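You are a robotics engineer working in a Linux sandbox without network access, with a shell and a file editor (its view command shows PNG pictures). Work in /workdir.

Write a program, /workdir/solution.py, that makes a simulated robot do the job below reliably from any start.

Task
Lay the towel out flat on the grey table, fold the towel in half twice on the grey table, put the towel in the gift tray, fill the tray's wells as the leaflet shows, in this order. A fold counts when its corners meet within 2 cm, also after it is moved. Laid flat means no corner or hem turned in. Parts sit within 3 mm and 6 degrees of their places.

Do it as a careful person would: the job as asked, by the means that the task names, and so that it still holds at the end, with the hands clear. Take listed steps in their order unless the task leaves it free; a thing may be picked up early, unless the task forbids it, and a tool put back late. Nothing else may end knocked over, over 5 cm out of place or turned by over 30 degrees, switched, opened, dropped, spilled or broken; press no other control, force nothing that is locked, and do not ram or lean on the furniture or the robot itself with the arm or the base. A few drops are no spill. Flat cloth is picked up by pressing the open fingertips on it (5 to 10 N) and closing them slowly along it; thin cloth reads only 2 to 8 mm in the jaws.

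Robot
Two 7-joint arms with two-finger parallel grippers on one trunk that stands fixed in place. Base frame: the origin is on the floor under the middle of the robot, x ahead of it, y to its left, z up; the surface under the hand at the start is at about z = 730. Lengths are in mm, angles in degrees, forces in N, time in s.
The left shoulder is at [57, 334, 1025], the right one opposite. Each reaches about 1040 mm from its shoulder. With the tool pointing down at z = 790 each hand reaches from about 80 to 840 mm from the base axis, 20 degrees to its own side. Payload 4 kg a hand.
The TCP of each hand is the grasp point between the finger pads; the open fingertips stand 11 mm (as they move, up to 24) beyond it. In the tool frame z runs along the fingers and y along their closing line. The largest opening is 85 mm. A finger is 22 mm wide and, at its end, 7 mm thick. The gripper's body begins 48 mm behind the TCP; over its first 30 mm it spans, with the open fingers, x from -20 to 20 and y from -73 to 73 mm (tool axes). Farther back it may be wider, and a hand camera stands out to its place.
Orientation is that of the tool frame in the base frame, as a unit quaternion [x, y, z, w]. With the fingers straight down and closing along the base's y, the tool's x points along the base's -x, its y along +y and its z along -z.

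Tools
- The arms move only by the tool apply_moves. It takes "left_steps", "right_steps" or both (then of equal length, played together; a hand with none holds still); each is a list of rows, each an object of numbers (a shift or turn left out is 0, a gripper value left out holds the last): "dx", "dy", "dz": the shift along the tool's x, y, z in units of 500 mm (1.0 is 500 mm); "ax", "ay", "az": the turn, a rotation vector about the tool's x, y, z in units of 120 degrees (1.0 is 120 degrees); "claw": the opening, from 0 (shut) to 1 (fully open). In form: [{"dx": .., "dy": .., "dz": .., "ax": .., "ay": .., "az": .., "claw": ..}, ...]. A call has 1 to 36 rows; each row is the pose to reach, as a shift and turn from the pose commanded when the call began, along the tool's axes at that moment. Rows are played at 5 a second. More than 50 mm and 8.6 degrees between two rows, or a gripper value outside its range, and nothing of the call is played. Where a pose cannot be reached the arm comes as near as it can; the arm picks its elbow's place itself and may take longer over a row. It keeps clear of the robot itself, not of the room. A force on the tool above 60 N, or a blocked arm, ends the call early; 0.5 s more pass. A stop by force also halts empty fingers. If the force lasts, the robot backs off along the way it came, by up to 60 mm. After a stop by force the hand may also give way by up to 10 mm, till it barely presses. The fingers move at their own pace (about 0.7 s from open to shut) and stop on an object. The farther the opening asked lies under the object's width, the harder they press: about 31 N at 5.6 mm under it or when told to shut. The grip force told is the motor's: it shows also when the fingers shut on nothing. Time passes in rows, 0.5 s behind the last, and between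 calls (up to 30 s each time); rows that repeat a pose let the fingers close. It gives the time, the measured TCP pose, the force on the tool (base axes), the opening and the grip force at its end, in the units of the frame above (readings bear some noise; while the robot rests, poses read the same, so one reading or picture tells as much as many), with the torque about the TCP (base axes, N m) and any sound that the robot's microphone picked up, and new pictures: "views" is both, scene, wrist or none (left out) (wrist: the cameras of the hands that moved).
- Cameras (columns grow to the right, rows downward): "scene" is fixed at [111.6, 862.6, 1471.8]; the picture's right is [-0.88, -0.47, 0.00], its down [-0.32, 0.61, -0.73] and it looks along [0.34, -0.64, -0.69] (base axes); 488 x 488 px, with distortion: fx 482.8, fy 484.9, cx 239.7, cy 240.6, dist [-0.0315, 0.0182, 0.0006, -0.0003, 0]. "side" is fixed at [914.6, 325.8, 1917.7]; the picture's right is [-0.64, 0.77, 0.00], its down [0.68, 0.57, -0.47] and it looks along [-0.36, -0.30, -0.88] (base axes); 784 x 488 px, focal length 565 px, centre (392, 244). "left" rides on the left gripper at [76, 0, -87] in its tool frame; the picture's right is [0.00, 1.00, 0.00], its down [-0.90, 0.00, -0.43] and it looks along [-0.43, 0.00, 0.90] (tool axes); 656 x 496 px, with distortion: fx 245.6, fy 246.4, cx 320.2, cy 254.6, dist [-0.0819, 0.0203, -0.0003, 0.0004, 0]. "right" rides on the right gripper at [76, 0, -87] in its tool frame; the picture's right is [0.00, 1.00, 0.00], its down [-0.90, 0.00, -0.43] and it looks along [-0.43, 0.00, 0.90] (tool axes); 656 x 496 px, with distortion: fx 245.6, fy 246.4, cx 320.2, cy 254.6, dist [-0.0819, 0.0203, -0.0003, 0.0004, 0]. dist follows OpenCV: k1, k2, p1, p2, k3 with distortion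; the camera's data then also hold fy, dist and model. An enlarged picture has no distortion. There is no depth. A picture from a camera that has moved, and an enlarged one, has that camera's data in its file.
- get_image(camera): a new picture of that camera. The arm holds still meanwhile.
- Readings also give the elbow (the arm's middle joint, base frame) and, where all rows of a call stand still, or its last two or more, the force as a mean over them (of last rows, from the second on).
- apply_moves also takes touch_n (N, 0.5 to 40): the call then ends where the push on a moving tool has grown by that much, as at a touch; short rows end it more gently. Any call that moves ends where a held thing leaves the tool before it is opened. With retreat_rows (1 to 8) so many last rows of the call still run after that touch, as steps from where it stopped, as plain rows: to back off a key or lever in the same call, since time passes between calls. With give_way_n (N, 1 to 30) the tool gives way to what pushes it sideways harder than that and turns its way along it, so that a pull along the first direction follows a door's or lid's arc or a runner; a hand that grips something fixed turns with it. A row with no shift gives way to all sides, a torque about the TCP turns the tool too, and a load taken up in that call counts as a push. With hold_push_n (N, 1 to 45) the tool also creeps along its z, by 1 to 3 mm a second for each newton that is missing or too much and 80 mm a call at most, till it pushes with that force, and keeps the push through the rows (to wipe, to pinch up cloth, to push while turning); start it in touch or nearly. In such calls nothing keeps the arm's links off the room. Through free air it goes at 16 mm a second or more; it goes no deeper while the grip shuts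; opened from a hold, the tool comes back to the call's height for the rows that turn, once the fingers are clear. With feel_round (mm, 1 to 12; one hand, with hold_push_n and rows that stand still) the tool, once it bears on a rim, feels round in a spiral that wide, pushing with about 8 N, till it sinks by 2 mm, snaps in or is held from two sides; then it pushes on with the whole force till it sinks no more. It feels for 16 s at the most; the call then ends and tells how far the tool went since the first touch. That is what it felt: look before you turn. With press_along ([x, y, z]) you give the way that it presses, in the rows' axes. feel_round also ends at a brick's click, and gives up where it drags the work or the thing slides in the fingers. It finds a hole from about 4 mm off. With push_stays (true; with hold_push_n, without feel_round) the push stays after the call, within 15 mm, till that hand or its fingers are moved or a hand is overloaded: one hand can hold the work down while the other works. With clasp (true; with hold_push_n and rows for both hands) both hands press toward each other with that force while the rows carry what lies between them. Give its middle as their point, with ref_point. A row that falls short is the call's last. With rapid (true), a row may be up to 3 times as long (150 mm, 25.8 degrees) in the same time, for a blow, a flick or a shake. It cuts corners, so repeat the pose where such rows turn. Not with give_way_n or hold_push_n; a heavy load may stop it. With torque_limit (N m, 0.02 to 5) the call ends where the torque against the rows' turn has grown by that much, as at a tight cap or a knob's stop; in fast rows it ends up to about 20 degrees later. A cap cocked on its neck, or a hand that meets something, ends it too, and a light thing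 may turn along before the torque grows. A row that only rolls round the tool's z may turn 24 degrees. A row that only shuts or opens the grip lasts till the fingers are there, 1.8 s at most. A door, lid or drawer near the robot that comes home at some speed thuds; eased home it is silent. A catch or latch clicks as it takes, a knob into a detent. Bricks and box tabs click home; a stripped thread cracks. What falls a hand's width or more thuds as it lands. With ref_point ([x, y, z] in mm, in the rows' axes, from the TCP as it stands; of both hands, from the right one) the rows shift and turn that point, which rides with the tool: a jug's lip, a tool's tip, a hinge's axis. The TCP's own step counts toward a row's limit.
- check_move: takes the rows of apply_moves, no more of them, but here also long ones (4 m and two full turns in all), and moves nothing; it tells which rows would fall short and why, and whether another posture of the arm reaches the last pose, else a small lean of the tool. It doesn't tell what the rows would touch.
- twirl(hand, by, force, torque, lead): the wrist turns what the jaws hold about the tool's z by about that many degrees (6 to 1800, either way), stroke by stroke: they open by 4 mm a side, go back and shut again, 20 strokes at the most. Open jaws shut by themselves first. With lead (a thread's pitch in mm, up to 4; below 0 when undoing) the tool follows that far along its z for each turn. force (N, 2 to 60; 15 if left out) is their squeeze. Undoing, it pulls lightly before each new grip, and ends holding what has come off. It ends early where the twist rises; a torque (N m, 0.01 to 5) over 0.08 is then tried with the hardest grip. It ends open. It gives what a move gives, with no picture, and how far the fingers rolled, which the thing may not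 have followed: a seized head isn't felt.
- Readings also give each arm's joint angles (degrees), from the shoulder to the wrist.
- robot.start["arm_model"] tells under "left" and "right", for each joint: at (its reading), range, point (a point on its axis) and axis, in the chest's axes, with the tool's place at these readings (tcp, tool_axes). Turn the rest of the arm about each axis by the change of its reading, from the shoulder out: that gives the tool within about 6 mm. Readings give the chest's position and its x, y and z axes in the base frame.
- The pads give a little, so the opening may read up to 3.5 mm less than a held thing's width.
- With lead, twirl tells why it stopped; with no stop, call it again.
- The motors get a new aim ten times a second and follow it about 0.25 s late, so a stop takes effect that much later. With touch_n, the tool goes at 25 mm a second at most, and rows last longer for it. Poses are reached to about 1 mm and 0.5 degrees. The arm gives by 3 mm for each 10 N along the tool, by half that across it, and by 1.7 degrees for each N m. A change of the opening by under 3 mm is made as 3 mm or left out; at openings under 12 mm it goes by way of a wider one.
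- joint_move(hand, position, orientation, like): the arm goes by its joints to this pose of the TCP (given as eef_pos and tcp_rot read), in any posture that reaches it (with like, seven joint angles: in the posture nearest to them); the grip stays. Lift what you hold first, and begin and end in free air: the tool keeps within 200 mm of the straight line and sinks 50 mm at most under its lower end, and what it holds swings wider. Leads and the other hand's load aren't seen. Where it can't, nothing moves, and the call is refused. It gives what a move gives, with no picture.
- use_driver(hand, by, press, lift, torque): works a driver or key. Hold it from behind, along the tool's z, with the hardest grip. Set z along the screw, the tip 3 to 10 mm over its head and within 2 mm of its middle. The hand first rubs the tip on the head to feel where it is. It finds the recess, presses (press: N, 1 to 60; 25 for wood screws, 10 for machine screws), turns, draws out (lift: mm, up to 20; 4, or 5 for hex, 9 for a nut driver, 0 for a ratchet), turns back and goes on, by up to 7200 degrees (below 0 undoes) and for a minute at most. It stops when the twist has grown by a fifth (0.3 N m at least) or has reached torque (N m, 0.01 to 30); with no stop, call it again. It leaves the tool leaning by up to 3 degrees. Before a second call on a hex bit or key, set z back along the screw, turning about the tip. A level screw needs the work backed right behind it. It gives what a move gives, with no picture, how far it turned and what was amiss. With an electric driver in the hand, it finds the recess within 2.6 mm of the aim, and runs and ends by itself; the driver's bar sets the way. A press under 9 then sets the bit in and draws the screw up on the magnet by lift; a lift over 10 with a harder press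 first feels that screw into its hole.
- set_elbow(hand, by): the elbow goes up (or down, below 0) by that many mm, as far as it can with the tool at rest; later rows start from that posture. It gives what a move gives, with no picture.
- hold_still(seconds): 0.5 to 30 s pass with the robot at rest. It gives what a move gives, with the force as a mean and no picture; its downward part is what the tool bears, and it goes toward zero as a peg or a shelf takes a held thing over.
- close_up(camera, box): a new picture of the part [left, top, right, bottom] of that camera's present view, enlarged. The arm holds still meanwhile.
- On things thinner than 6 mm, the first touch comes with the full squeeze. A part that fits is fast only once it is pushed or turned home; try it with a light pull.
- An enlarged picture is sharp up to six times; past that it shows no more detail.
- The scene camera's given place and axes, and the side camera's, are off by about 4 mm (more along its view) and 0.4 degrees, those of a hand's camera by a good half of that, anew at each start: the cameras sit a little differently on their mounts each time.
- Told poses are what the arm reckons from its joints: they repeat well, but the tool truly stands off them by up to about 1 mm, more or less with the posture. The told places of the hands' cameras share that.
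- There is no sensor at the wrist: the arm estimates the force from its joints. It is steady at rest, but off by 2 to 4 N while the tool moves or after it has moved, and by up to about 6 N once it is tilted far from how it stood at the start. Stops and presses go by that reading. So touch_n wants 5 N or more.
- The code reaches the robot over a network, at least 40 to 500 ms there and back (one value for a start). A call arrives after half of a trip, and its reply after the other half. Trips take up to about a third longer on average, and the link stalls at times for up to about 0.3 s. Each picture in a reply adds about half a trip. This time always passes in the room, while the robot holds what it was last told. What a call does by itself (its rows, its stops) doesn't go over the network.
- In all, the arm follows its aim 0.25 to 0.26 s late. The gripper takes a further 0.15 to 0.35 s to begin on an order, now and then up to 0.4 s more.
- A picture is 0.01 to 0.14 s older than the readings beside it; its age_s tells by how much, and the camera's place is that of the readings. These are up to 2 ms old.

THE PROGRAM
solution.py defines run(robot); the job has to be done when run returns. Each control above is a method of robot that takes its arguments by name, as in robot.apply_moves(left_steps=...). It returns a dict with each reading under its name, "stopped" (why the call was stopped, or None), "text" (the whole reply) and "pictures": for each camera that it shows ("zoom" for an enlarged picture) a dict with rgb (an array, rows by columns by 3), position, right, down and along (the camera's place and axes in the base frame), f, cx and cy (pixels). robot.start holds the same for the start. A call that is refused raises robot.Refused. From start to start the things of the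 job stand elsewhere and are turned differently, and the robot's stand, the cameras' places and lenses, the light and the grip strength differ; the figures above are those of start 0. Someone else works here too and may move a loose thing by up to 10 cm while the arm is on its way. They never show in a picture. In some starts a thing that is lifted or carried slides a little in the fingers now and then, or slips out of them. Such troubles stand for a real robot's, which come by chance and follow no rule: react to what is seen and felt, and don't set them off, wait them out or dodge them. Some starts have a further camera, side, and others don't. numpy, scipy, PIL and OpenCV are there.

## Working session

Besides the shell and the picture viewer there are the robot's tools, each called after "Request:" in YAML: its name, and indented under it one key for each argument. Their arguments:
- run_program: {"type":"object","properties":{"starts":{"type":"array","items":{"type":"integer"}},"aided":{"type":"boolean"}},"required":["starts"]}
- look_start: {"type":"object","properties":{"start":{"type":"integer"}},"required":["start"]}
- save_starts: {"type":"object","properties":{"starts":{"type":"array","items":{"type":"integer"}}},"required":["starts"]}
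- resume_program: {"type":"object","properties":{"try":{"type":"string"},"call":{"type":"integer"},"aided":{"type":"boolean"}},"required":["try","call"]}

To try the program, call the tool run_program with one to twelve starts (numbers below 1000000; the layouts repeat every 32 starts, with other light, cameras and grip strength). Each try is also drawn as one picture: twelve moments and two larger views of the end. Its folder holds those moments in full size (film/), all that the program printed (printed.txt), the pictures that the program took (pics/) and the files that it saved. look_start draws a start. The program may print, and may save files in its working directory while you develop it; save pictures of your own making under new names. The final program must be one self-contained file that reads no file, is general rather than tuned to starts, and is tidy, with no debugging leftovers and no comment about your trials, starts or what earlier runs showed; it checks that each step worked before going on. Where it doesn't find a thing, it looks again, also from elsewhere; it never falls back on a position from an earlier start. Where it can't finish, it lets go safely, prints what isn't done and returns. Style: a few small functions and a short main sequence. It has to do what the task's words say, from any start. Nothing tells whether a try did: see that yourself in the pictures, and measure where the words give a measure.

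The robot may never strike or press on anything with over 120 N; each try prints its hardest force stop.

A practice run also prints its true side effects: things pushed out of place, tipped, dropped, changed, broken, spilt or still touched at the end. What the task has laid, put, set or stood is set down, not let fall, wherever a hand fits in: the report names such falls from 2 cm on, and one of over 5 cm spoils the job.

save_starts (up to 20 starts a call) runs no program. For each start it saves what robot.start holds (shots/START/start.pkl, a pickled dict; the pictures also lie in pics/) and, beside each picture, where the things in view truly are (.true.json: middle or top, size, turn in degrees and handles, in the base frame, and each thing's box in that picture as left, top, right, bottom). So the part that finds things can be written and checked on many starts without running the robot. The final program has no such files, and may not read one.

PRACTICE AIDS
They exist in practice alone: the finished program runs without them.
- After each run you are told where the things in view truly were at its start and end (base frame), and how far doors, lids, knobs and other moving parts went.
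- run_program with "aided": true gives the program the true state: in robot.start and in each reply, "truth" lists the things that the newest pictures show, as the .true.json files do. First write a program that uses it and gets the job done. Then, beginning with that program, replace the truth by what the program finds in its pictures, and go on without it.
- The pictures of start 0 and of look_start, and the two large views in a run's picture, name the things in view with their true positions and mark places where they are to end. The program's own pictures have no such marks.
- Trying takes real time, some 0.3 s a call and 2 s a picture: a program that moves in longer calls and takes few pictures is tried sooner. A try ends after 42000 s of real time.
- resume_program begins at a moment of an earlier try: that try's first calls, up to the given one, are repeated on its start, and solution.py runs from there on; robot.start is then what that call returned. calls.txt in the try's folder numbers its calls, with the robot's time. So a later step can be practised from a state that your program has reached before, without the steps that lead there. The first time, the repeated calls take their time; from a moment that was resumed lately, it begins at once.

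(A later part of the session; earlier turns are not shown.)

```bash
cd /workdir; cat src/c_cloth.py
```

```text
# ---------------------------------------------------------------- seeing the towel

TOWEL = np.array([293, 410])
CORNERS = np.array([[-1, -1], [1, -1], [1, 1], [-1, 1]])


class Towel:
    """The towel's outline on a level plane."""

    def __init__(self, cam, low, high, z=TABLE + 3):
        self.plan = Plan(cam, low, high, z)
        maps = tints(self.plan.rgb)
        self.teal = morph((maps[1] < -.3) & (maps[2] > -.25) & self.plan.seen, cv2.MORPH_OPEN, 1)
        bodies = blobs(morph(self.teal, cv2.MORPH_CLOSE, 11), 3000)
        self.mask = None
        if bodies:
            self.trace(bodies[0], maps)

    def trace(self, body, maps):
        """Adds the pale stripes and hems to the teal body."""
        around = morph(body, cv2.MORPH_DILATE, 30)
        table = ~morph(body, cv2.MORPH_DILATE, 12) & (abs(maps[1:]) < .2).all(0)
        _, red, blue = (image - blurred(image * table, 20) / (blurred(table, 20) + 1e-6) for image in maps)
        narrow = morph(maps[0], cv2.MORPH_TOPHAT, 12)
        stripes = (narrow > .13) & (maps[0] > .12) | (narrow - blue > .17) & (blue < -.05) & (narrow > .03)
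        mask = around & ((red < -.17) & (blue > -.25) | stripes & (blue > -.35) & (red < .15))
        mask = morph(morph(mask, cv2.MORPH_CLOSE, 3), cv2.MORPH_OPEN, 2) | morph(body, cv2.MORPH_ERODE, 4)
        self.body, self.mask = body, ndimage.binary_fill_holes(blobs(mask)[0])
        self.ring = self.plan.places(outline(self.mask))
        self.middle = self.plan.xy[self.mask].mean(0)
        self.share = self.mask.sum() / TOWEL.prod()
        dy, dx = np.gradient(blurred(self.teal, 1.5))
        ways = (dx + 1j * dy) ** 2 * morph(self.mask, cv2.MORPH_ERODE, 5)
        self.grain = [blurred(part, 7) for part in (ways.real, ways.imag, abs(ways))]

    def spot(self, site, tip, along, depth):
        """Where to pinch close to a tip so that both fingers, closing across a way, bear on cloth."""
        grid = np.dstack(np.meshgrid(np.arange(-34, 35), np.arange(-34, 35)))
        patch = (abs(grid @ along) < 13) & (abs(grid @ across(along)) < 31)
        cover = cv2.filter2D(self.mask.astype(np.float32), -1, patch / patch.sum())
        x, y = np.moveaxis(self.plan.xy, -1, 0)
        free = self.mask & (x > site.near + 15) & (x < site.far) & (y > site.right + 28 + 22 * abs(along[0]))
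        merit = cover - .008 * abs(length(self.plan.xy - tip) - depth) + 9 * free
        return self.plan.xy.reshape(-1, 2)[merit.argmax()]

    def tips(self):
        return cv2.approxPolyDP(cv2.convexHull(self.ring.astype(np.float32)), 5, True)[:, 0].astype(float)

    def hem_share(self, tips):
        """How much of the line between two tips the stripes meet squarely, as they do a long hem that lies on top."""
        along = unit(tips[1] - tips[0])
        band = np.linspace(*tips, 40)[:, None] + np.outer(np.arange(-24, 25, 6), across(along))
        real, imag, total = (self.plan.at(image, band) for image in self.grain)
        return (((real - 1j * imag) * (along @ (1, 1j)) ** 2).real > .75 * total + .001).any(1).mean()

    def corners(self):
        """Where the sides of a four-sided outline meet, from the near right corner on by the far right one."""
        frame = turning(nearest(cv2.minAreaRect(self.ring.astype(np.float32))[2], 0, 90))
        corners = []
        for signs in CORNERS:
            local = self.ring @ frame * signs
            away, lines = local.max(0) - local, []
            for k in (0, 1):
                side = (away[:, k] > np.maximum(away[:, 1 - k], 15)) & (away[:, k] < 100) & (away[:, 1 - k] < 70)
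                lines.append(cv2.fitLine(self.ring[side].astype(np.float32), cv2.DIST_L1, 0, .01, .01).reshape(2, 2)
                             if side.sum() > 10 else np.array([frame[:, k], self.middle]))
            normals = np.array([across(way) for way, _ in lines])
            corners.append(np.linalg.lstsq(normals, [n @ line[1] for n, line in zip(normals, lines)], rcond=None)[0])
        return np.array(corners)

    def is_oblong(self, size, under, over):
        """Whether the outline has four sharp corners and sides of about these lengths."""
        corners = self.corners()
        excess = length(corners - np.roll(corners, -1, 0)) - np.tile(size, 2)
        blunt = max(length(self.ring - corner).min() for corner in corners)
        return -under < excess.min() and excess.max() < over and blunt < 12


def see_towel(hands, site, height=430, turn=0):
    """The towel on the table, looked for farther afield if it is not where it is worked on."""
    for wider, aside in ((0, 0), (90, 0), (90, 220)):
        low, high = (site.near - 20, site.right - 30 + aside), (site.far + 30 + wider, site.right + 550 + aside)
        towel = Towel(hands.look("left" if low[1] > -275 else "right", low, high, height, turn=turn), low, high)
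        if towel.mask is not None:
            return towel
    raise Failed("the towel was not found on the table")


def exact_corners(hands, site):
    """The towel's corners as seen with the hand turned both ways, which evens out how its camera is mounted."""
    return np.mean([see_towel(hands, site, 480, turn).corners() for turn in (-90, 90)], axis=0)


def best_tips(towel, side):
    """The two tips that likeliest end a long hem, rather on a given side, and how much of that hem shows.

    Where no hem shows, they are the tips farthest apart.
    """
    pairs = [np.array(tips) for tips in itertools.combinations(towel.tips(), 2)]
    spans = np.array([length(first - second) for first, second in pairs])
    shown = np.array([towel.hem_share(tips) for tips in pairs]) * (spans > 240)
    sides = (np.mean(pairs, axis=1) - towel.middle) @ side
    k = np.argmax(np.minimum(shown, .8) - abs(spans - 405) / 400 + sides / 3000 - (shown < .4))
    return (pairs[k], shown[k]) if shown[k] >= .4 else (pairs[spans.argmax()], 0)


# ---------------------------------------------------------------- handling the towel

def on_cloth(hand, xy, up, yaw, lean=(0, 0)):
    """The pose with both fingertips this far above the table; it leans only across their closing line."""
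    p = in_reach(hand, pose(xy, TABLE + up, yaw, lean), heading(yaw))
    return shifted(p, z=6 * np.sin(np.radians(length(p[4:]))))


def pair_of(first, second, up, bound_for=None):
    """Poses for the hands at two places, closing across the line between them; close together, they keep back to back."""
    out, y = unit(first - second), (first + (second if bound_for is None else bound_for))[1]
    if (out[1] if abs(out[1]) > .35 else out[0] * y) < 0:
        first, second, out = second, first, -out
    span, poses = length(first - second), {}
    for hand, xy, way in (("left", first, -out), ("right", second, out)):
        easy = easy_yaw(hand, xy)
        yaw = nearest(bearing(way), easy)
        if span > 240 or abs(yaw - easy) > 165:
            yaw = nearest(yaw, easy + (nearest(bearing(out), 90) - 90) / 2, 180)
        poses[hand] = on_cloth(hand, xy, up, yaw, 7 * way * (span < 170))
    return poses


def holding(hands):
    return [hand for hand in BOTH if 1 < hands.width(hand) < 15]


def closing(spot, openings, scoop):
    """Poses that keep the fingertips on the cloth as they shut; to scoop along a way, one finger rests at the spot."""
    for k, opening in enumerate(openings):
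        short = np.hypot(57, 5.5) - np.sqrt(57 ** 2 - (opening / 2 - 5.5) ** 2)     # parted fingers reach less far
        tilt = min(3.5 / (opening + 7), .17) * length(scoop)
        shift = -scoop * opening / 2 if scoop.any() else k % 2 * 1.5 * heading(spot[3])
        yield spot + pose(shift, -short - tilt * opening / 2, 0, np.degrees(tilt) * scoop)


def pinch(hands, spots, opening=48, scoop=0 * X, again=False):
    """Presses the fingertips on the cloth and shuts them slowly; returns whether all these hands hold it."""
    openings = np.linspace(opening, 0, opening // 4 + 1)
    ways = {hand: list(closing(spot, openings, scoop)) for hand, spot in spots.items()}
    if again:
        hands.lift(spots, 8)
        hands.move({hand: hands.aim[hand] for hand in spots}, claw=opening, wait=2)
    elif hands.travel({hand: shifted(way[0], z=45) for hand, way in ways.items()}, claw=opening):
        return False
    ups = (3, 0) if again else (22, 8, 3, 0)
    if hands.move({hand: [shifted(way[0], z=up) for up in ups] for hand, way in ways.items()}, step=25, wait=1):
        return False
    hands.play({hand: way[1:] for hand, way in ways.items()}, openings[1:], {})
    hands.grip(spots, 0)
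    return set(spots) <= set(holding(hands))


def let_go(hands, which, opening=40):
    hands.move({hand: hands.aim[hand] for hand in which}, claw=opening)
    hands.lift([hand for hand in which if hands.aim[hand][2] < TABLE + 200], 70, step=25)


def take_tips(hands, site, towel, tips):
    for depth, up in ((0, -1.5), (35, -3)):
        spots = pair_of(*(towel.spot(site, tip, unit(tips[0] - tips[1]), depth) for tip in tips), up)
        if length(spots["left"][:2] - spots["right"][:2]) < 120 or not all(map(reaches, BOTH, spots.values())):
            return False
        if pinch(hands, spots):
            return True
        let_go(hands, BOTH)
    return False


def gap_of(hands):
    return hands.aim["left"][:2] - hands.aim["right"][:2]


def lead(hands, path, step=25, rigid=False):
    """Leads both hands along (middle, height, gap from the right hand to the left one, lean).

    Led rigidly, they keep their leans along the gap.
    """
    ways, before = {hand: [] for hand in BOTH}, unit(gap_of(hands))
    for (middle, up, gap, lean), hand in itertools.product(path, BOTH):
        yaw = hands.aim[hand][3] + nearest(bearing(gap) - bearing(before), 0)
        own = hands.aim[hand][4:] @ before if rigid else -7 * SIDE[hand] * (length(gap) < 170)
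        p = pose(middle + SIDE[hand] * gap / 2, TABLE + up, yaw, lean + own * unit(gap))
        ways[hand].append(in_reach(hand, in_reach(hand, p, across(unit(gap)))))
    return hands.move(ways, step=step)


def hang_up(hands, site):
    """Lifts the towel clear of the table, with the hands side by side."""
    gap, middle = gap_of(hands), (hands.aim["left"][:2] + hands.aim["right"][:2]) / 2
    turn = nearest(90 - bearing(gap), 0)
    return lead(hands, [(middle + t * (site.middle - middle), 100 + 250 * t, turning(t * turn) @ gap, 0 * X)
                        for t in (0, .33, .67, 1)], 35)


def stretch(hands, most):
    """Parts the hands step by step till the cloth begins to pull."""
    pulls = []
    while length(gap_of(hands)) < most and len(holding(hands)) == 2:
        if hands.move({hand: shifted(hands.aim[hand], 6 * SIDE[hand] * Y) for hand in BOTH}, wait=1):
            return
        pulls.append((hands.force("right") - hands.force("left"))[1] / 2)
        D.pulls.append('%d:%.1f'%(length(gap_of(hands)),pulls[-1]))
        if pulls[-1] > np.median(pulls) + 2.5:
            return


def lay_down(hands, site, to_edge):
    """Draws the hanging towel out on the table; the hem that hangs over the near edge cannot stay turned in."""
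    gap = gap_of(hands)
    y = max(site.middle[1], min(site.right + 50 + gap[1] / 2, 345))
    if to_edge:
        path = ((340, 315, 0, 0), (340, 305, 0, 0), (340, 304, 0, 0), (330, 295, 0, 0), (240, 255, 0, 0), (150, 175, 0, 0),
                (15, 25, 0, -12), (-10, 14, 0, -15))
    else:
        path = ((-25, 320, 0, 0), (-25, 240, 0, 0), (-25, 235, 0, 0), (70, 215, 0, 0), (283, 15, 0, 0), (303, 3, 40, 0))
    return lead(hands, [(np.array([site.near + x, y]), up, gap - slack * Y, lean * X) for x, up, slack, lean in path], 30)


def trail(hands, site, hand):
    """Lets the towel hang from one hand and lays it down, so that the corner that hung lowest comes to lie bare."""
    way, yaw = -SIDE[hand] * Y, nearest(90, easy_yaw(hand, site.middle), 180)
    path = [in_reach(hand, pose(site.middle + on * way, TABLE + up, yaw))
            for on, up in ((-230, 490), (-215, 420), (-140, 330), (150, 20), (170, 3))]
    let_go(hands, [OTHER[hand]])
    hands.travel({hand: hands.aim[hand], **hands.out_of_way(hand, path[-1][1])})
    hands.move({hand: path}, step=30)


def set_down(hands, site):
    """Lets go of the towel, lowering it onto the free table first if it hangs."""
    held = holding(hands)
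    if any(hands.aim[hand][1] < site.right + 20 for hand in held):
        hands.lift(held, 80, step=20)
        by = site.right + 60 - min(hands.aim[hand][1] for hand in held)
        hands.move({hand: in_reach(hand, pose(hands.aim[hand][:2] + by * Y, *hands.aim[hand][2:4])) for hand in held}, step=20)
    if any(hands.aim[hand][2] > TABLE + 20 for hand in held):
        hands.move({hand: in_reach(hand, pose(np.maximum(hands.aim[hand][:2], (site.near + 60, site.right + 40)),
                                              TABLE + 12, hands.aim[hand][3])) for hand in held}, step=20)
    let_go(hands, BOTH)


def shake_out(hands, site, towel):
    """Takes as few layers as it can at the near left tip and lets the others fall open."""
    tip = max(towel.tips(), key=lambda tip: tip[1] - 2 * tip[0])
    xy = towel.spot(site, tip, Y, 0)
    hand = "left" if xy[1] > -200 else "right"
    for up in (6, 3.5, 1, -2):
        if pinch(hands, {hand: on_cloth(hand, xy, up, nearest(90, easy_yaw(hand, xy), 180))}):
            trail(hands, site, hand)
            break
    set_down(hands, site)


def spread(hands, site, towel, tips, whole_hem):
    """Lifts the towel by two tips, draws them apart and lays it down."""
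    if not take_tips(hands, site, towel, tips):
        return shake_out(hands, site, see_towel(hands, site))
    to_edge = whole_hem and (towel.middle - tips[0]) @ across(gap_of(hands)) < 0
    if not hang_up(hands, site):
        stretch(hands, length(gap_of(hands)) + 5 if whole_hem else 445)
    if len(holding(hands)) == 2 and not lay_down(hands, site, to_edge):
        return let_go(hands, BOTH)
    if holding(hands):
        trail(hands, site, min(holding(hands), key=hands.width))
    set_down(hands, site)


def draw_in(hands, site, towel):
    """Slides a towel that hangs over the near edge onto the table, pressing on its far corners."""
    inner = towel.plan.xy[morph(towel.mask, cv2.MORPH_ERODE, 24)]
    spots = np.array([inner[np.argmax(inner @ (1, side))] for side in (.8, -.8)])
    if length(spots[0] - spots[1]) < 150:
        spots = towel.middle + np.array([75 * Y, -75 * Y])
    goals = spots + np.outer(np.clip(site.far - 42 - spots[:, 0], 5, 140), X)
    path = [pair_of(*xy, up) for xy, up in ((spots, 30), (spots, 15), (spots, 5), (spots, -2), (goals, -2), (goals, 15))]
    hands.travel(path[0], TABLE + 60, claw=30)
    hands.move({hand: [step[hand] for step in path[1:]] for hand in BOTH}, step=15)


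def on_table(hands, site):
    """A view of the towel, after drawing in what hangs over the near edge."""
    towel = see_towel(hands, site)
    for _ in range(2):
        if towel.ring[:, 0].min() < site.near + 8 and towel.ring[:, 0].max() < site.far - 25:
            draw_in(hands, site, towel)
            towel = see_towel(hands, site)
    return towel


def lay_flat(hands, site):
    """Spreads the towel pass by pass, and shakes it out where that leads nowhere."""
    blind = nearly = 0
    for _ in range(40):
        towel = on_table(hands, site)
        if towel.is_oblong(TOWEL, 9, 20):
            return
        tips, shown = best_tips(towel, X if nearly == 2 else -X)
        blind, nearly = 0 if shown else blind + 1, nearly + (towel.share > .85)
        if blind > 2 or nearly > 4:
            shake_out(hands, site, towel)
            blind = nearly = 0
        else:
            spread(hands, site, towel, tips, shown > .7 and towel.share > .6 and length(tips[0] - tips[1]) > 350)
    raise Failed("the towel would not lie flat")


def fold(hands, spots, way, goal, drop, run_up):
    """Lifts the towel, pinched on its middle line, and draws the hanging halves out along a way, the crease to a goal."""
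    gap, middle = 1.01 * gap_of(hands), (spots["left"][:2] + spots["right"][:2]) / 2
    square = length(gap) * (Y if way[0] else X * np.sign(gap[0]))
    turn = nearest(bearing(square) - bearing(gap), 0)
    path = [(middle, drop / 2 + 18, gap)] + [(middle, drop + 22, turning(t * turn) @ gap) for t in (0, .33, .67, 1)]
    path += [(goal - way * back, up, square) for back, up in (
        (run_up, drop + 15), (run_up, drop + 14), (run_up, drop + 13), (run_up - 20, drop - 10),
        (run_up - 100, drop - 55), (20, 25), (0, 9))]
    if lead(hands, [(*step, 0 * X) for step in path], rigid=True) or len(holding(hands)) < 2:
        return False
    shares = np.array([.25, .5, .75, 1, 1, 1])
    hands.play({hand: [shifted(hands.aim[hand], 18 * t * way) for t in shares] for hand in BOTH}, 4 + 32 * shares, {})
    hands.lift(BOTH, 70, step=20)
    return True


def middle_line(corners):
    """Two places just inside the near and the far hem, halfway along them."""
    ends = (corners[[0, 1]] + corners[[3, 2]]) / 2
    return ends + np.outer((15, -14), unit(ends[1] - ends[0]))


def fold_twice(hands, site):
    """Folds the flat towel across its length, then across its width; returns whether both folds came out even."""
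    spots = pair_of(*middle_line(exact_corners(hands, site)), -.5)
    if not (pinch(hands, spots) and fold(hands, spots, X, np.array([site.far - 65, site.right + 190]), 205, 270)
            and see_towel(hands, site).is_oblong(TOWEL[::-1] / (2, 1), 9, 14)):
        return False
    spots = pair_of(*middle_line(exact_corners(hands, site)), -1.5)
    return (pinch(hands, spots) and pinch(hands, spots, 44, again=True)
            and fold(hands, spots, -Y, np.array([site.near + 150, site.right + 95]), 125, 215)
            and see_towel(hands, site).is_oblong(TOWEL[::-1] / 2, 9, 15))


def to_tray(hands, site):
    """Scoops up the folded towel's last crease, lifts it over the rim and draws it out in the tray."""
    site.measure_tray(hands, 0)
    near, far = see_towel(hands, site).corners()[:2]
    along, goal = unit(far - near), site.in_tray(BED + (-15, -10))
    inward = across(along)
    spots = pair_of(near + 16 * along + 56 * inward, far - 14 * along + 56 * inward, .5, goal)
    if pinch(hands, spots, 68, inward):
        middle, gap = (spots["left"][:2] + spots["right"][:2]) / 2, gap_of(hands)
        gap = length(gap) * np.sign(gap[0]) * heading(site.tray[2])
        lifting = [(middle + back * Y, up, gap, 0 * X) for back, up in ((20, 80), (50, 140))]
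        landing = [(goal + back * Y, up, gap, 0 * X) for back, up in ((130, 140), (115, 105), (60, 60), (15, 30), (0, 19))]
        if not (lead(hands, lifting, rigid=True) or lead(hands, landing, 15, rigid=True)):
            hands.move({hand: hands.aim[hand] for hand in BOTH}, claw=70, wait=2)
            hands.lift(BOTH, 90, step=20)
    set_down(hands, site)
    return lies_in_tray(hands, site)


def towel_at_tray(hands, site):
    middle = site.in_tray(BED)
    return Towel(hands.look("right", middle - 180, middle + 180, 330), middle - 180, middle + 180, TRAY_FLOOR + 8)


def lies_in_tray(hands, site):
    towel = towel_at_tray(hands, site)
    if towel.mask is None:
        return False
    body = site.from_tray(towel.plan.xy[towel.body]) - BED
    sides = np.sort(cv2.minAreaRect(body.astype(np.float32))[1])
    D.sides = sides, abs(body).max(0)
    return (abs(body).max(0) < (142, 120)).all() and (sides > (130, 168)).all() and (sides < (172, 228)).all()


def out_of_tray(hands, site):
    """Lifts a towel that lies badly in the tray, or on its rim, back onto the table."""
    towel = towel_at_tray(hands, site)
    if towel.mask is not None:
        places = towel.plan.xy[morph(towel.body, cv2.MORPH_ERODE, 8)]
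        places = places[(abs(site.from_tray(places) - BED) < (95, 85)).all(-1)]
        if len(places):
            xy = places[places[:, 1].argmax()]
            if any(pinch(hands, {"right": on_cloth("right", xy, up, -90)}) for up in (10, 6)):
                hands.lift(["right"], 300, step=25)
                trail(hands, site, "right")
            set_down(hands, site)
            site.measure_tray(hands, 0)
```

```bash
cd /workdir; cat src/f_main.py; echo ------; cat dev/dbg.py; echo ------; cat dev/build.sh; echo -----; cat dev/mk.sh
```

```text
# ---------------------------------------------------------------- the job

def pack_towel(hands, site):
    """Lays the towel flat, folds it twice and puts it in the tray, beginning anew where a step went wrong."""
    for _ in range(5):
        lay_flat(hands, site)
        if fold_twice(hands, site):
            if to_tray(hands, site):
                return
            out_of_tray(hands, site)
        set_down(hands, site)
        shake_out(hands, site, see_towel(hands, site))
    raise Failed("the towel would not lie flat, fold evenly and stay so in the tray")


def hands_clear(hands):
    """Lowers what a hand still holds till it touches, lets go and lifts both hands."""
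    for hand in BOTH:
        if hands.now[hand + "_gripper_force"] > 5 and hands.width(hand) > 1:
            hands.move({hand: shifted(hands.aim[hand], z=TABLE + 10 - hands.aim[hand][2])}, step=5, touch_n=5)
            let_go(hands, [hand], hands.width(hand) + 25)
        hands.lift([hand], max(1, TABLE + 200 - hands.aim[hand][2]))


def run(robot):
    hands = Hands(robot)
    steps = {"making room": clear_room, "folding and packing the towel": pack_towel, "filling the wells": fill_wells}
    try:
        site = Site(hands)
        for name in list(steps):
            steps[name](hands, site)
            del steps[name]
        print("Done: the folded towel is in the gift tray and the six wells are filled.")
    except (Failed, robot.Refused) as trouble:
        print(f"Not done: {', '.join(steps)} ({trouble}).")
    hands_clear(hands)
------
# ---- debug wrapper (never part of the final program)
import pickle, time, functools
class D: sides=0; n=0; robot=None; hands=None; truth=None; t0=time.time(); tag=''; pulls=[]; folding=0
def log(*a):
    with open('log.txt','a') as f: print('%5.0f'%(D.hands.now['clock'] if D.hands else 0),*[np.round(x,1).tolist() if isinstance(x,(np.ndarray,float,np.floating)) else x for x in a],file=f)
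def true(name,cam='scene'):
    r=D.robot.get_image(camera=cam); return [t for t in r.get('truth') or [] if name in t['name']]
def tcorners():
    t=[t for t in D.truth or [] if t['name']=='towel']
    return (np.array(t[0]['own_corners']),t[0]['lies_open']) if t else (None,None)
def ttowel(tag=''):
    c,o=tcorners()
    if c is not None and tag=='hang': log('  hang z',(c[:,2]-730).astype(int).tolist())
    return c
def snap(name,P=None,size=700,cam='scene'):
    if P is None: r=D.robot.get_image(camera=cam); p=r['pictures'][cam]
    else:
        if not hasattr(D,cam): setattr(D,cam,D.robot.get_image(camera=cam)['pictures'][cam])
        c=getattr(D,cam); px=project(c,np.array(P,float)); H,W=c['rgb'].shape[:2]
        s=min(size*c['f']/((np.array(P)-c['position'])@c['along'])/2,W/2-1); sy=s*H/W
        x=np.clip(px[0],s,W-s-1);y=np.clip(px[1],sy,H-sy-1)
        r=D.robot.close_up(camera=cam,box=[int(v) for v in(x-s,y-sy,x+s,y+sy)]); p=r['pictures']['zoom']
    D.truth=r.get('truth'); D.n+=1; cv2.imwrite('s%02d_%s.jpg'%(D.n,name),p['rgb'][...,::-1]); ttowel(name)
class Spy:
    def __init__(s,r): s.r=r; s.start=r.start; s.Refused=r.Refused; s.calls=0
    def __getattr__(s,k):
        f=getattr(s.r,k)
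        def g(**a):
            r=f(**a); s.calls+=1
            if r.get('truth') and r.get('pictures'): D.truth=r['truth']
            if r.get('stopped') and 'as much as was asked' not in r['stopped']: log('  STOP',r['stopped'].split(';')[0][11:],'at',np.array(r['left_eef_pos']),np.array(r['right_eef_pos']))
            return r
        return g
def keep(kind,**k):
    D.n+=1; name='s%02d_%s'%(D.n,kind); pickle.dump(dict(k,truth=D.truth),open(name+'.pkl','wb')); return name
def wrap(name,after):
    f=globals().get(name)
    def g(*a,**k):
        r=f(*a,**k); after(r,*a,**k); return r
    globals()[name]=g
_hi=Hands.__init__
def _hinit(s,r): _hi(s,r); D.hands=s
Hands.__init__=_hinit
_pl=Hands.play
def _play(s,rows,*a):
    r=_pl(s,rows,*a)
    if r=='fell short': log('  SHORT',*[x for h in rows for x in(h[0],rows[h][-1].round().astype(int).tolist(),'at',s.aim[h][:4].round().astype(int).tolist())],s.now['text'][s.now['text'].find('short')-60:][:200].replace('\n',' '))
    return r
Hands.play=_play
def gaps():
    c,o=tcorners()
    return '' if c is None else 'open %.2f '%o+(' '.join('%d,%d'%tuple((c[i]-c[j])[:2]) for i in range(4) for j in range(i+1,4) if length(c[i]-c[j])<100) if o>.35 else 'max %d'%max(length(a-b) for a in c for b in c))*D.folding
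_ti=Towel.__init__
def _tinit(s,cam,*a,**k):
    name=keep('towel',cam=cam,args=a); _ti(s,cam,*a,**k); s.name=name
    if D.tag or s.mask is None: return
    im=s.plan.rgb[...,::-1].copy(); cv2.polylines(im,[outline(s.mask)],True,(0,0,255))
    c=ttowel()
    for i,q in enumerate(c if c is not None else []): cv2.circle(im,tuple(int(v) for v in q[:2]-s.plan.low),4,[(255,0,255),(0,255,255),(255,0,0),(0,255,0)][i],-1)
    s.im=im; cv2.imwrite(name+'.jpg',im.transpose(1,0,2)); q=s.corners()
    log(name,'#%d'%D.robot.calls,'share %.2f'%s.share,'sides',length(q-np.roll(q,-1,0)).round().astype(int).tolist(),'blunt %d'%max(length(s.ring-p).min() for p in q),gaps())
Towel.__init__=_tinit
_ec=exact_corners
def exact_corners(*a):
    D.tag='x'; r=_ec(*a); D.tag=''; return r
def _tips(r,t,*a):
    log('  hem %.2f span %d'%(r[1],length(r[0][0]-r[0][1])))
    for q in r[0]: cv2.circle(t.im,tuple(int(v) for v in q-t.plan.low),10,(0,0,255),2)
    cv2.imwrite(t.name+'.jpg',t.im.transpose(1,0,2))
wrap('best_tips',_tips)
_fo=fold
def fold(hands,spots,way,*a):
    c,_=tcorners(); D.folding=1
    if c is not None and way[0]:
        c=c[:,:2]; u=unit(spots['left'][:2]-spots['right'][:2]); m=[(c[i]+c[j])/2 for i in range(4) for j in range(i) if 370<length(c[i]-c[j])<440]
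        log('fold off',[round(float((p[:2]-min(m,key=lambda q:length(q-p[:2])))@across(u)),1) for p in spots.values()] if m else '')
    r=_fo(hands,spots,way,*a); r or log('  fold failed',hands.width('left'),hands.width('right')); return r
wrap('pinch',lambda r,h,spots,*a,**k:log('  pinch',*['%s(%d,%d) lean %d w %.1f F %d'%(n[0],*spots[n][:2],length(spots[n][4:]),h.width(n),h.force(n)[2]) for n in spots]))
wrap('stretch',lambda r,h,m:(log('  stretch',*D.pulls[:1],*D.pulls[1:][-5:],'w',h.width('left'),h.width('right')),open('pulls.txt','a').write(' '.join(D.pulls)+'\n'),D.pulls.clear()))
wrap('trail',lambda r,h,s,hand:log('  trail',hand))
wrap('draw_in',lambda r,*a:log('  draw_in'))
wrap('lay_down',lambda r,h,s,e:e and log('  to edge'))
def leaflet():
    r=D.robot.get_image(camera='scene'); t=[t for t in r.get('truth') or [] if 'leaf' in t['name'] and 'box' in t]
    if t:
        b=np.clip(t[0]['box'],0,487); cv2.imwrite('leaflet.jpg',D.robot.close_up(camera='scene',box=[int(b[0]),int((b[1]+b[3])/2-20),int(b[2]),int(b[3])])['pictures']['zoom']['rgb'][...,::-1])
_pi=parts_in
def parts_in(cam,low,high,fallen):
    name=keep('parts',cam=cam,args=(low,high),fallen=list(fallen)); D.spool=0; r=_pi(cam,low,high,fallen); o=[]
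    T=[t for t in D.truth or [] if any(k in t['name'] for k in('spool','cedar','soap'))]
    for p in r:
        t=min(T,key=lambda t:length(p.xy-t['centre'][:2]),default=None)
        o.append('%s%s(%d,%d)'%(p.name,'' if p.stands else '_LYING%d'%p.turn,*p.xy)+('' if t is None else '[%s %.0f]'%(t['name'][:2],length(p.xy-t['centre'][:2]))))
    ((o or D.spool) and log(name,' '.join(o),'m%.2f'%D.spool if D.spool else '')); return r
wrap('survey',lambda r,h,s,w,*a:log('survey',*['%s%s:%.1f'%(p.name,'' if p.stands else 'L',p.doubt) for p in r]))
wrap('grasp',lambda r,h,hand,g,w:r or log('  grasp failed',hand,g,h.width(hand)))
wrap('shake_out',lambda r,*a:(log('  shake_out'),setattr(D,'folding',0)))
wrap('lies_in_tray',lambda r,*a:log('  in tray',r,np.array(D.sides)))
_wv=well_in_view
def well_in_view(h,s,k):
    z=h.zoom; got=[]; h.zoom=lambda *a:(got.append(z(*a)),got[0])[1]
    r=_wv(h,s,k); del h.zoom; name=keep('well',cam=got[0],tray=s.tray.copy(),k=k); im=got[0]['rgb'][...,::-1].copy()
    for q in project(got[0],np.column_stack([r[0]+(well_rim(k)[0]-(WELLS[k][1],WELL_ROW))@turning(s.tray[2]).T,np.full(40,RIM)])): cv2.circle(im,tuple(int(v) for v in q),1,(255,0,0),-1)
    cv2.imwrite(name+'.jpg',im); r[1]>.65 or log('  well',k,r[0],'c %.2f'%r[1]); return r
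def _filled(r,h,s,k,*a):
    r or log('fill',k,r)
wrap('fill_well',_filled)
_mt=Site.measure_tray
def _mtr(s,*a): _mt(s,*a); log('tray',s.tray,'match %.2f contrast %.2f'%(D.match,D.contrast))
Site.measure_tray=_mtr
_un=Hands.untwist
def _unt(s):
    q={h:s.now[h+'_joint angles'] for h in BOTH}; _un(s)
    for h in BOTH:
        if q[h][1]<0 or abs(q[h][0])>110: log('  untwist',h,np.array(q[h]).astype(int).tolist(),np.array(s.now[h+'_joint angles']).astype(int).tolist())
Hands.untwist=_unt
def tpart(xy):
    t=[t for t in D.robot.get_image(camera='right').get('truth') or [] if any(k in t['name'] for k in('spool','cedar','soap'))]
    t=min(t,key=lambda t:length(xy-t['centre'][:2]),default=None); return t and (t['name'][:6],t['centre'],t['yaw'],t['tilt'])
_fi=fish_out
def fish_out(h,s,p):
    log('  fish',p.name,p.xy,'%d'%p.turn,np.array(p.size),'%.2f'%p.doubt,tpart(p.xy)); _fi(h,s,p)
wrap('stand_up',lambda r,h,p:log('  stand_up',p.name,tpart(p.xy) or [(t['name'][:6],t['tilt']) for t in true(p.name)]))
_si=Site.__init__
def _sinit(s,h): _si(s,h); log('site',s.tray,'%.2f'%D.match,s.near,s.far,s.right,s.left)
Site.__init__=_sinit
wrap('hands_clear',lambda r,h:leaflet())
wrap('out_of_tray',lambda r,*a:log('  out_of_tray'))
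wrap('insert',lambda r,h,s,k,seat:log('  insert',k,r,h.measured('right',-180)[:3]-seat[:3]))
_run=run
def run(robot):
    D.robot=Spy(robot)
    try: _run(D.robot)
    except Exception as e:
        import traceback; log("CRASH",repr(e),[(f.name,f.lineno) for f in traceback.extract_tb(e.__traceback__)][-4:])
    finally: log('END real %.0f'%(time.time()-D.t0))
------
#!/bin/bash
# build.sh main.py [nodebug]
cd /workdir; cat src/a_core.py src/b_site.py src/c_cloth.py src/d_seeparts.py src/e_parts.py $1 > solution.py
[ -z "$2" ] && cat dev/dbg.py >> solution.py
python3 -c "import ast;ast.parse(open('solution.py').read())"
-----
#!/bin/bash
# mk.sh yN.py "params"
cd /workdir; (cat dev/yh.py dev/zh.py dev/$1; echo "$2") > dev/cur.py; dev/build.sh dev/cur.py
```

```bash
cd /workdir; cat dev/z3.py; echo ------; cat dev/zh.py; echo ------; cat dev/se.py; ls dev
```

```text
def pic(h,n,tag=''):
    p=h.aim[n][:2]; cam=h.zoom(n,p-(22,36),p+(8,36),h.aim[n][2]+10); im=cv2.resize(cam['rgb'][...,::-1],(290,220))
    cv2.putText(im,'%s %.1f'%(tag,h.width(n)),(5,20),0,.6,(0,0,255),2); D.ims.append(im); cv2.imwrite('m.jpg',np.hstack(D.ims))
def down(h,ways,W):
    h.travel({k:shifted(w[0],z=45) for k,w in ways.items()},TABLE+60,claw=W) if len(ways)>1 else h.move({k:shifted(w[0],z=30) for k,w in ways.items()},claw=W,wait=1)
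    h.move({k:[shifted(w[0],z=u) for u in(22,8,3,0)] for k,w in ways.items()},step=25,wait=2); return [round(h.force(k)[2]) for k in ways]
def run(robot):
    h=Hands(robot); site=site_of(*SITE); D.ims=[]; D.folding=1
    c=cs(); D.flip=c[[0,3],2].mean()<c[[1,2],2].mean(); N=c[:,:2].mean(0); u=unit(c[0,:2]+c[1,:2]-c[2,:2]-c[3,:2]); u=across(u); u*=np.sign(u[0]); N=N+OFF*Y
    sp=pair_of(N+INSET*u,N+(203-14)*u,UP); n=min(sp,key=lambda k:sp[k][0]); f=OTHER[n]; sp[n][3]=nearest(sp[n][3],0,180); sp[f][2]=TABLE
    h.picture(n); o=np.linspace(W,0,W//4+1); ways={k:list(closing(p,o,0*X)) for k,p in sp.items()}
    if SEED:
        h.travel({k:shifted(w[0],z=45) for k,w in ways.items()},TABLE+60,claw=W)
        down(h,{f:ways[f]},W); h.play({f:ways[f][1:]},o[1:],{}); h.grip([f],0); h.move({f:shifted(h.aim[f],z=SEED)},step=20); pic(h,n,'seed')
        c1=cs(); log('seed',(c1-c)[:,:2].astype(int).tolist()); ways={n:[shifted(p,FOLLOW*u) for p in ways[n]]}
    F=down(h,ways,W); k=int(np.argmin(abs(o-G)))
    h.play({a:w[1:k+1] for a,w in ways.items()},o[1:k+1],{})
    if PICS: h.move({n:h.aim[n]},wait=1); pic(h,n,'half')
    h.play({a:[shifted(p,z=RISE*(a==n)) for p in w[k:]] for a,w in ways.items()},o[k:],{}); h.grip(ways,0); pic(h,n,'shut')
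    c1=cs(); log('T W',W,'up',UP,'in',INSET,'off',OFF,'G',G,RISE,'seed',SEED,'F',F,'w',h.width(n),h.width(f),'gather',(widths(c)-widths(c1)).round())
    gap=gap_of(h); m=mid(h); d=146-W/2+6; go(h,[(m,70,gap),(m,d+27,gap)],wait=3); pic(h,n,'hang'); c=cs(); c=c[[0,3] if not D.flip else [1,2]]
    if HANG: return rep(h,'hang',1)
    way=Y*(WAY or np.sign(c[c[:,2].argmin(),1]-c[c[:,2].argmax(),1])); log('way',way[1])
    goal=np.array([site.near+150,site.right+(95 if way[1]<0 else 340)])
    land(h,way,goal,d+27,[(d+160,d+12),(d+60,d-20),(d*.55,d*.55),(20,25),(0,9)],'2',SLIP,SLIP*2,pic=0); see_towel(h,site)
SITE=(425,-375);UP=0;INSET=12;OFF=0;W=52;G=20;RISE=0;SEED=0;HANG=1;FOLLOW=4;PICS=0;WAY=0;SLIP=30
------
def land(h,way,goal,hang,P,tag,SLIP=18,OPEN=36,TILT=0,taut=1.,pic=1):
    gap=gap_of(h)*taut; m=mid(h); square=length(gap)*(Y*np.sign(gap[1]) if way[0] else X*np.sign(gap[0])); turn=nearest(bearing(square)-bearing(gap),0)
    go(h,[(m,hang/2,gap)]+[(m,hang,turning(t*turn)@gap) for t in((0,.33,.67,1) if abs(turn)>30 else (1,))],wait=3); rep(h,'hang '+tag,tag!='1')
    if pic: snap('hang',(*m,730+hang/2),330)
    P=[(goal-way*b,up,square,way*(TILT if b<100 else 0)) for b,up in P]
    lead(h,P[:1],rigid=True); h.move({k:h.aim[k] for k in BOTH},wait=10); lead(h,P[1:],18,rigid=True)
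    shares=np.array([.25,.5,.75,1,1,1]); h.play({k:[shifted(h.aim[k],SLIP*t*way) for t in shares] for k in BOTH},4+OPEN*shares,{}); h.lift(BOTH,70,step=20); rep(h,'laid '+tag,tag!='1')
def shut(h,ways,o):
    h.travel({k:shifted(w[0],z=45) for k,w in ways.items()},claw=o[0])
    h.move({k:[shifted(w[0],z=u) for u in(22,8,3,0)] for k,w in ways.items()},step=25,wait=2); F=[round(h.force(k)[2]) for k in ways]
    h.play({k:w[1:] for k,w in ways.items()},o[1:],{}); h.grip(ways,0); log('  shut F',F,'w',[h.width(k) for k in ways])
------
import sys,glob,pickle; sys.path.insert(0,'/workdir/dev')
from sol import *
def top_ends(T,a,b):
    """how far the top layer's first pale band stops short of the two corners"""
    u=unit(b-a); out=np.arange(-12,length(b-a)+12,.5); v=-across(u)
    res=[]
    pale=T.mask&~T.teal
    for end,way in((a,u),(b,-u)):
        grid=end+np.arange(-12,60,.5)[:,None,None]*way+np.arange(-4,52)[:,None]*v
        P=ndimage.uniform_filter1d(T.plan.at(pale,grid),5,axis=1); M=ndimage.uniform_filter1d(T.plan.at(T.mask,grid),5,axis=1)
        k=np.argmax(P[64:100].mean(0)[:46]-.004*np.arange(46))
        res.append(((P[:100,k]<.5).sum()*.5-12,(M[:100,6:50].mean(1)<.5).sum()*.5-12,k-4))
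    return np.array(res)
seen=set(); ims=[]
for f in sorted(sum([glob.glob(f'/workdir/runs/{r}_*/s*_towel.pkl') for r in sys.argv[1:]],[])):
    d=pickle.load(open(f,'rb')); t=[t for t in d['truth'] or [] if t['name']=='towel']
    if not t or len(d['args'])>2 or not .45<t[0]['lies_open']<.56: continue
    c=np.array(t[0]['own_corners'])
    if max(length(c[0]-c[1]),length(c[2]-c[3]))>25: continue
    T=Towel(d['cam'],*d['args']); q=T.corners(); key=(f[14:26],c.tobytes())
    u=unit(q[3]-q[0]); top,low=(c[[0,3]],c[[1,2]]) if c[[0,3],2].mean()>c[[1,2],2].mean() else (c[[1,2]],c[[0,3]])
    m=(q[0]+q[3])/2; r=top_ends(T,q[0],q[3]); tc=(r[0,0]-r[1,0])/2
    print(f[14:-10],'true top %.1f low %.1f'%((top[:,:2].mean(0)-m)@u,(low[:,:2].mean(0)-m)@u),'| s %.1f est %.1f'%((top-low)[:,:2].mean(0)@u,2*tc),r.tolist(),'w %.0f'%length(q[3]-q[0]))
    if key not in seen:
        seen.add(key); ims.append(np.vstack([Plan(d['cam'],p-(15,25),p+(65,25),733,1.5).rgb[...,::-1] for p in q[[0,3]]]))
cv2.imwrite('/workdir/dev/m.png',np.vstack([np.hstack([i[:150,:120] for i in (ims+[ims[0]*0]*9)[k:k+9]]) for k in range(0,len(ims),9)]))
base.py
build.sh
cn.py
cn2.py
cn3.py
cn_034.pkl
cn_049.pkl
cur.py
dbg.py
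e1.py
e2.py
e3.py
e4.py
e5.py
fl.py
hm.pkl
hm.py
hm2.py
hm3.py
kin.py
lg.sh
m.png
m1.png
m2.png
mk.sh
mksol.sh
mont.py
rows.py
se.py
sh.sh
shear.py
sol.py
src_before_B
summ.py
summ.txt
summ2.py
t1.py
t2.py
t3.py
t4.py
t5.py
t6.py
t7.py
t8.py
t9.py
tm.py
v1.py
v2.py
x1.py
x10.py
x11.py
x12.py
x13.py
x14.py
x15.py
x16.py
x17.py
x2.py
x3.py
x4.py
x5.py
x6.py
x7.py
x8.py
x9.py
xh.py
y1.py
y10.py
y2.py
y3.py
y4.py
y5.py
y6.py
y7.py
y8.py
y9.py
yh.py
z1.py
z2.py
z3.py
z4.py
zh.py
```

```bash
cd /workdir; cat src/b_site.py; echo ------; cat dev/yh.py; echo ------; cat dev/z4.py; echo -----; cat dev/lg.sh; cat dev/sh.sh; cat dev/fl.py
```

```text
# ---------------------------------------------------------------- the table and the tray

TRAY = np.array([282, 286])
RIM, TRAY_FLOOR, WELL_FLOOR = TABLE + 30, TABLE + 5, TABLE + 10
SPOOLS = ("teal", "yellow", "cream")
SIZE = {"cedar": (28, 28, 44), "soap": (54, 26, 45), **dict.fromkeys(("spool", *SPOOLS), (30, 30, 46))}
NAMES = (*SPOOLS, "cedar", "cedar", "soap")                          # the leaflet's order of filling
WELLS = tuple(zip(NAMES, (-112.5, -71.5, -30.5, 9.5, 48.5, 100.5)))  # their wells, along the row
WELL_ROW = -114              # the row, from the tray's middle
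BED = np.array([0, 26])      # middle of the towel's compartment, from the tray's middle


class Site:
    """Where the tray and the free part of the table beside it are."""

    def __init__(self, hands):
        hands.untwist()
        self.find_tray(hands, (480, -300), (560, -80), (480, -520))
        self.far = self.tray[0] + TRAY[0] / 2 + 12
        hands.travel({"left": in_reach("left", pose((self.tray[0], self.right + 450), TABLE + 375, 180))})
        plan = Plan(hands.picture("left"), (self.far - 430, self.right + 30), (self.far, self.right + 850), TABLE, .5)
        self.near = first_edge(plan, 0, -1, self.far - 300, slice(0, 250))
        self.left = first_edge(plan, 1, 1, self.right + 600, slice(70, None))
        self.middle = np.array([(self.near + self.far) / 2, min(self.right + 245, 340)])

    def find_tray(self, hands, *places):
        for x, y in places:
            hands.travel({"right": in_reach("right", pose((x, y), TABLE + 375, -180)),
                          "left": in_reach("left", pose((440, y + 620), TABLE + 375, 180))}, TABLE + 280, claw=85)
            match, self.tray = tray_in(hands.picture("right"), (120, -980), (900, 330))
            D.match = match
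            if match > 1:
                self.right = max(self.in_tray(TRAY / 2)[1], self.in_tray(TRAY / (-2, 2))[1])
                return
        raise Failed("the gift tray was not found")

    def measure_tray(self, hands, filled):
        """Finds the tray anew and fixes its place by the wells that are still empty."""
        self.find_tray(hands, *(self.tray[:2] + (20, y) for y in (0, -120, 120)))
        row = self.in_tray((0, WELL_ROW))
        cam = hands.look("right", row - (150, 60), row + (150, 60), 300, RIM)
        self.tray, D.contrast = fit_wells(cam, self.tray, range(filled, len(WELLS)))

    def relay(self):
        """The place beside the tray where the hands pass parts to each other."""
        return np.array([self.middle[0], np.clip(80, self.right + 90, self.right + 450)])

    def from_tray(self, xy):
        return (xy - self.tray[:2]) @ turning(self.tray[2])

    def well(self, k):
        return self.in_tray((WELLS[k][1], WELL_ROW))

    def in_tray(self, xy):
        """A place given from the tray's middle along its sides."""
        return self.tray[:2] + turning(self.tray[2]) @ xy


def well_rim(k):
    """Points on a well's rim, from the tray's middle, with their outward normals."""
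    name, x = WELLS[k]
    half = np.array(SIZE[name][:2]) / 2 + .5
    if name in SPOOLS:
        normals = heading(np.arange(0, 360, 9)).T
        return (x, WELL_ROW) + half * normals, normals
    sides = [(n, t) for n in (X, Y, -X, -Y) for t in np.linspace(-.8, .8, 10)]
    return np.array([(x, WELL_ROW) + half * (n + t * across(n)) for n, t in sides]), np.array([n for n, _ in sides])


def tray_in(cam, low, high):
    """Rough middle and turn of the tray within a rectangle, with the match: a wooden square with a row of holes."""
    plan = Plan(cam, low, high, RIM, .5)
    bright, red, blue = tints(plan.rgb)
    wood, best = np.clip(red - blue, 0, .35) * plan.seen, (0, None)
    for turn in range(-24, 25, 3):
        x, y = np.meshgrid(np.arange(-170, 171, 2), np.arange(-170, 171, 2))
        x, y = np.moveaxis(np.dstack([x, y]) @ turning(turn), -1, 0)
        square = (abs(x) < TRAY[0] / 2) & (abs(y) < TRAY[1] / 2)
        strip = (abs(x) < TRAY[0] / 2 - 4) & (abs(y - WELL_ROW) < 24)
        holes = sum(length(np.dstack([(x - at) / SIZE[name][0], (y - WELL_ROW) / SIZE[name][1]])) < .55
                    for name, at in WELLS)
        match = cv2.matchTemplate(wood, square.astype(np.float32), cv2.TM_CCOEFF_NORMED)
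        pattern = (strip * (holes[strip].mean() - holes)).astype(np.float32)
        match += np.clip(cv2.matchTemplate(bright, pattern, cv2.TM_CCORR) / (pattern ** 2).sum(), 0, .3) * 2
        _, score, _, at = cv2.minMaxLoc(match)
        if score > best[0]:
            best = score, np.array([*(plan.places(at)[0] + 170), turn])
    return best


def fit_wells(cam, tray, which):
    """The tray's middle and turn that lay these empty wells' rims on a picture's edges, and how clear they are."""
    rims, normals = map(np.vstack, zip(*map(well_rim, which)))
    middle, bright = rims.mean(0), tints(cam["rgb"], np.ones(cam["rgb"].shape[:2], bool))[0]

    def contrast(v, gap):
        ring = [v[:2] + (rims - middle + side * normals) * (1 + v[3] / 100) @ turning(v[2]).T for side in (gap, -gap)]
        outer, inner = (shades(cam, bright, xy, RIM) for xy in ring)
        return np.tanh(6 * (outer - inner)).mean() - .002 * (v[2] - tray[2]) ** 2 - .002 * v[3] ** 2

    v = np.array([*(tray[:2] + turning(tray[2]) @ middle), tray[2], 0])
    v = max((v + (x, y, 0, 0) for x, y in itertools.product(range(-16, 17, 2), repeat=2)), key=lambda u: contrast(u, 2.5))
    for gap in (2.5, 1.2, .6):
        v = maximise(lambda u: contrast(u, gap), v, gap / 2)
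    turn = v[2] if len(which) > 1 else tray[2]
    return np.array([*(v[:2] - turning(turn) @ middle), turn]), contrast(v, 1.5)


def first_edge(plan, axis, way, start, band):
    """Where the table ends: the first long straight edge met when going from a start along an axis."""
    maps = tints(plan.rgb)
    steps = np.gradient(maps[:, band] if axis == 0 else maps[:, :, band], axis=2 - axis)
    strength = abs(np.median(steps, axis=1 + axis)).sum(0)
    places = plan.xy[0, :, 0] if axis == 0 else plan.xy[:, 0, 1]
    strength[(places - start) * way < 0] = 0
    peaks = (strength > .35 * strength.max()) & (strength == ndimage.maximum_filter1d(strength, 7))
    return way * min(way * places[peaks])

------
def site_of(x,y):
    s=Site.__new__(Site); s.tray=np.array([x,y,0.]); s.right,s.far=y+143,x+153; s.near=x-190; s.left=y+845; s.middle=np.array([(s.near+s.far)/2,min(340,s.right+245)]); return s
def cs():
    D.truth=D.robot.get_image(camera='scene').get('truth'); return tcorners()[0]
def short_of(w): return np.hypot(57, 5.5) - np.sqrt(57 ** 2 - (w / 2 - 5.5) ** 2)
def widths(c):
    """hem lengths (top,bottom)"""
    w=np.array([length((c[0]-c[3])[:2]),length((c[1]-c[2])[:2])]); return w[::-1] if D.flip else w
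def go(h,path,step=25,wait=0):
    r=lead(h,[(*p,0*X) for p in path],step,rigid=True)
    if wait: h.move({k:h.aim[k] for k in BOTH},wait=wait)
    return r
def mid(h): return (h.aim['left'][:2]+h.aim['right'][:2])/2
def slip(h,way):
    shares = np.array([.25, .5, .75, 1, 1, 1])
    h.play({hand: [shifted(h.aim[hand], 18 * t * way) for t in shares] for hand in BOTH}, 4 + 32 * shares, {}); h.lift(BOTH, 70, step=20)
def rep(h,tag,two):
    c=cs()
    if c is None: return log('  L',tag,'no truth')
    g=unit(gap_of(h)); F=np.array([[*g,0],[*across(g),0],[0,0,1]]); m=(h.aim['left'][:3]+h.aim['right'][:3])/2; q=(c-m)@F.T
    if two: log('  L',tag,*['%d,%d,%d'%tuple(v) for v in (q-q.mean(0)).round()],'max %d'%max(length(a-b) for a in c for b in c),'w',h.width('left'),h.width('right'))
    else: log('  L',tag,*['%d,%d,%d'%tuple((q[i]-q[j]).round()) for i,j in((0,1),(3,2))],'w',h.width('left'),h.width('right'))
------
def run(robot):
    h=Hands(robot); site=site_of(*SITE); D.folding=1
    t=see_towel(h,site); q=t.corners()
    if MODE==2:
        a,b=q[[3,2]] if SGN>0 else q[[0,1]]; along=unit(b-a); inward=-SGN*across(along); way=SGN*Y
        goal=site.in_tray(BED+(-15,10*SGN)); hang=140; P=((130,140),(115,105),(60,60),(15,30),(0,19))
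    else:
        a,b=q[[1,2]]; along=unit(b-a); inward=across(along); way=X
        goal=site.in_tray(BED+(55,0)); hang=215; P=((215,205),(190,165),(120,115),(60,60),(15,30),(0,19))
    sp=pair_of(a+16*along+DEEP*inward,b-14*along+DEEP*inward,.5,goal)
    pinch(h,sp,DEEP+12,inward); snap('scoop',(*mid(h),740),280)
    m,gap=mid(h),gap_of(h); gap=length(gap)*(np.sign(gap[0])*X if MODE==2 else Y)
    go(h,[(m-way*20,80,gap),(m-way*50,hang+20,gap)],wait=2); rep(h,'hang',1); snap('hang',(*mid(h),810),330)
    go(h,[(goal-way*P[0][0],hang+20,gap)],wait=8); go(h,[(goal-way*b,up,gap) for b,up in P],15)
    h.move({k:h.aim[k] for k in BOTH},claw=70,wait=2); h.lift(BOTH,90,step=20); rep(h,'tray',1); lies_in_tray(h,site)
SITE=(425,-375);MODE=1;SGN=1;DEEP=56
-----
#!/bin/bash
# lg.sh RUN [starts] : short log
for d in $(ls -d /workdir/runs/$1_start* | sort -t t -k3 -n); do s=${d##*start}; [ -n "$2" ] && [[ ",$2," != *",$s,"* ]] && continue; echo "== $s"; grep -v -E "${3:-_parts|^ *[0-9]+ pick}" $d/log.txt | sed -E 's/^ +//; s/  +/ /g; s/, /,/g; s/_towel #[0-9]+//; s/ lean 0//g; s/ F -?[0-9]+//g; s/share //; s/sides //' | cut -c1-230 | awk '{k=$2} k==p&&k=="SHORT"{next} {p=k; print}'; done
#!/bin/bash
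# sh.sh RUN cols scale : log + montage of all jpgs
cd /workdir; dev/lg.sh $1 | cut -c1-150; cd dev; python3 mont.py m.png $2 $3 $(ls ../runs/$1_start*/s*.jpg | grep -v -E "${4:-xxx}")
import sys,glob,pickle; sys.path.insert(0,'/workdir/dev')
from sol import *
R=[]
for f in sorted(sum([glob.glob(f'/workdir/runs/{r}_*/s*_towel.pkl') for r in sys.argv[1:]],[])):
    d=pickle.load(open(f,'rb')); t=[t for t in d['truth'] or [] if t['name']=='towel']
    if not t or len(d['args'])>2 or t[0]['lies_open']<.85: continue
    T=Towel(d['cam'],*d['args']); q=T.corners(); c=np.array(t[0]['own_corners'])
    if not T.is_oblong(TOWEL,12,20): continue
    k=[int(length(c[:,:2]-p).argmin()) for p in q]; e=c[k,:2]-q; e-=np.median(e,0)
    print(f[14:-10],int(T.is_oblong(TOWEL,9,20)),(length(q-np.roll(q,-1,0))-np.tile(TOWEL,2)).round().astype(int),'bl',np.array([length(T.ring-p).min() for p in q]).round().astype(int),'err',length(e).round().astype(int),'z',(c[k,2]-730).astype(int),'%.3f'%T.share,t[0]['lies_open'])
```

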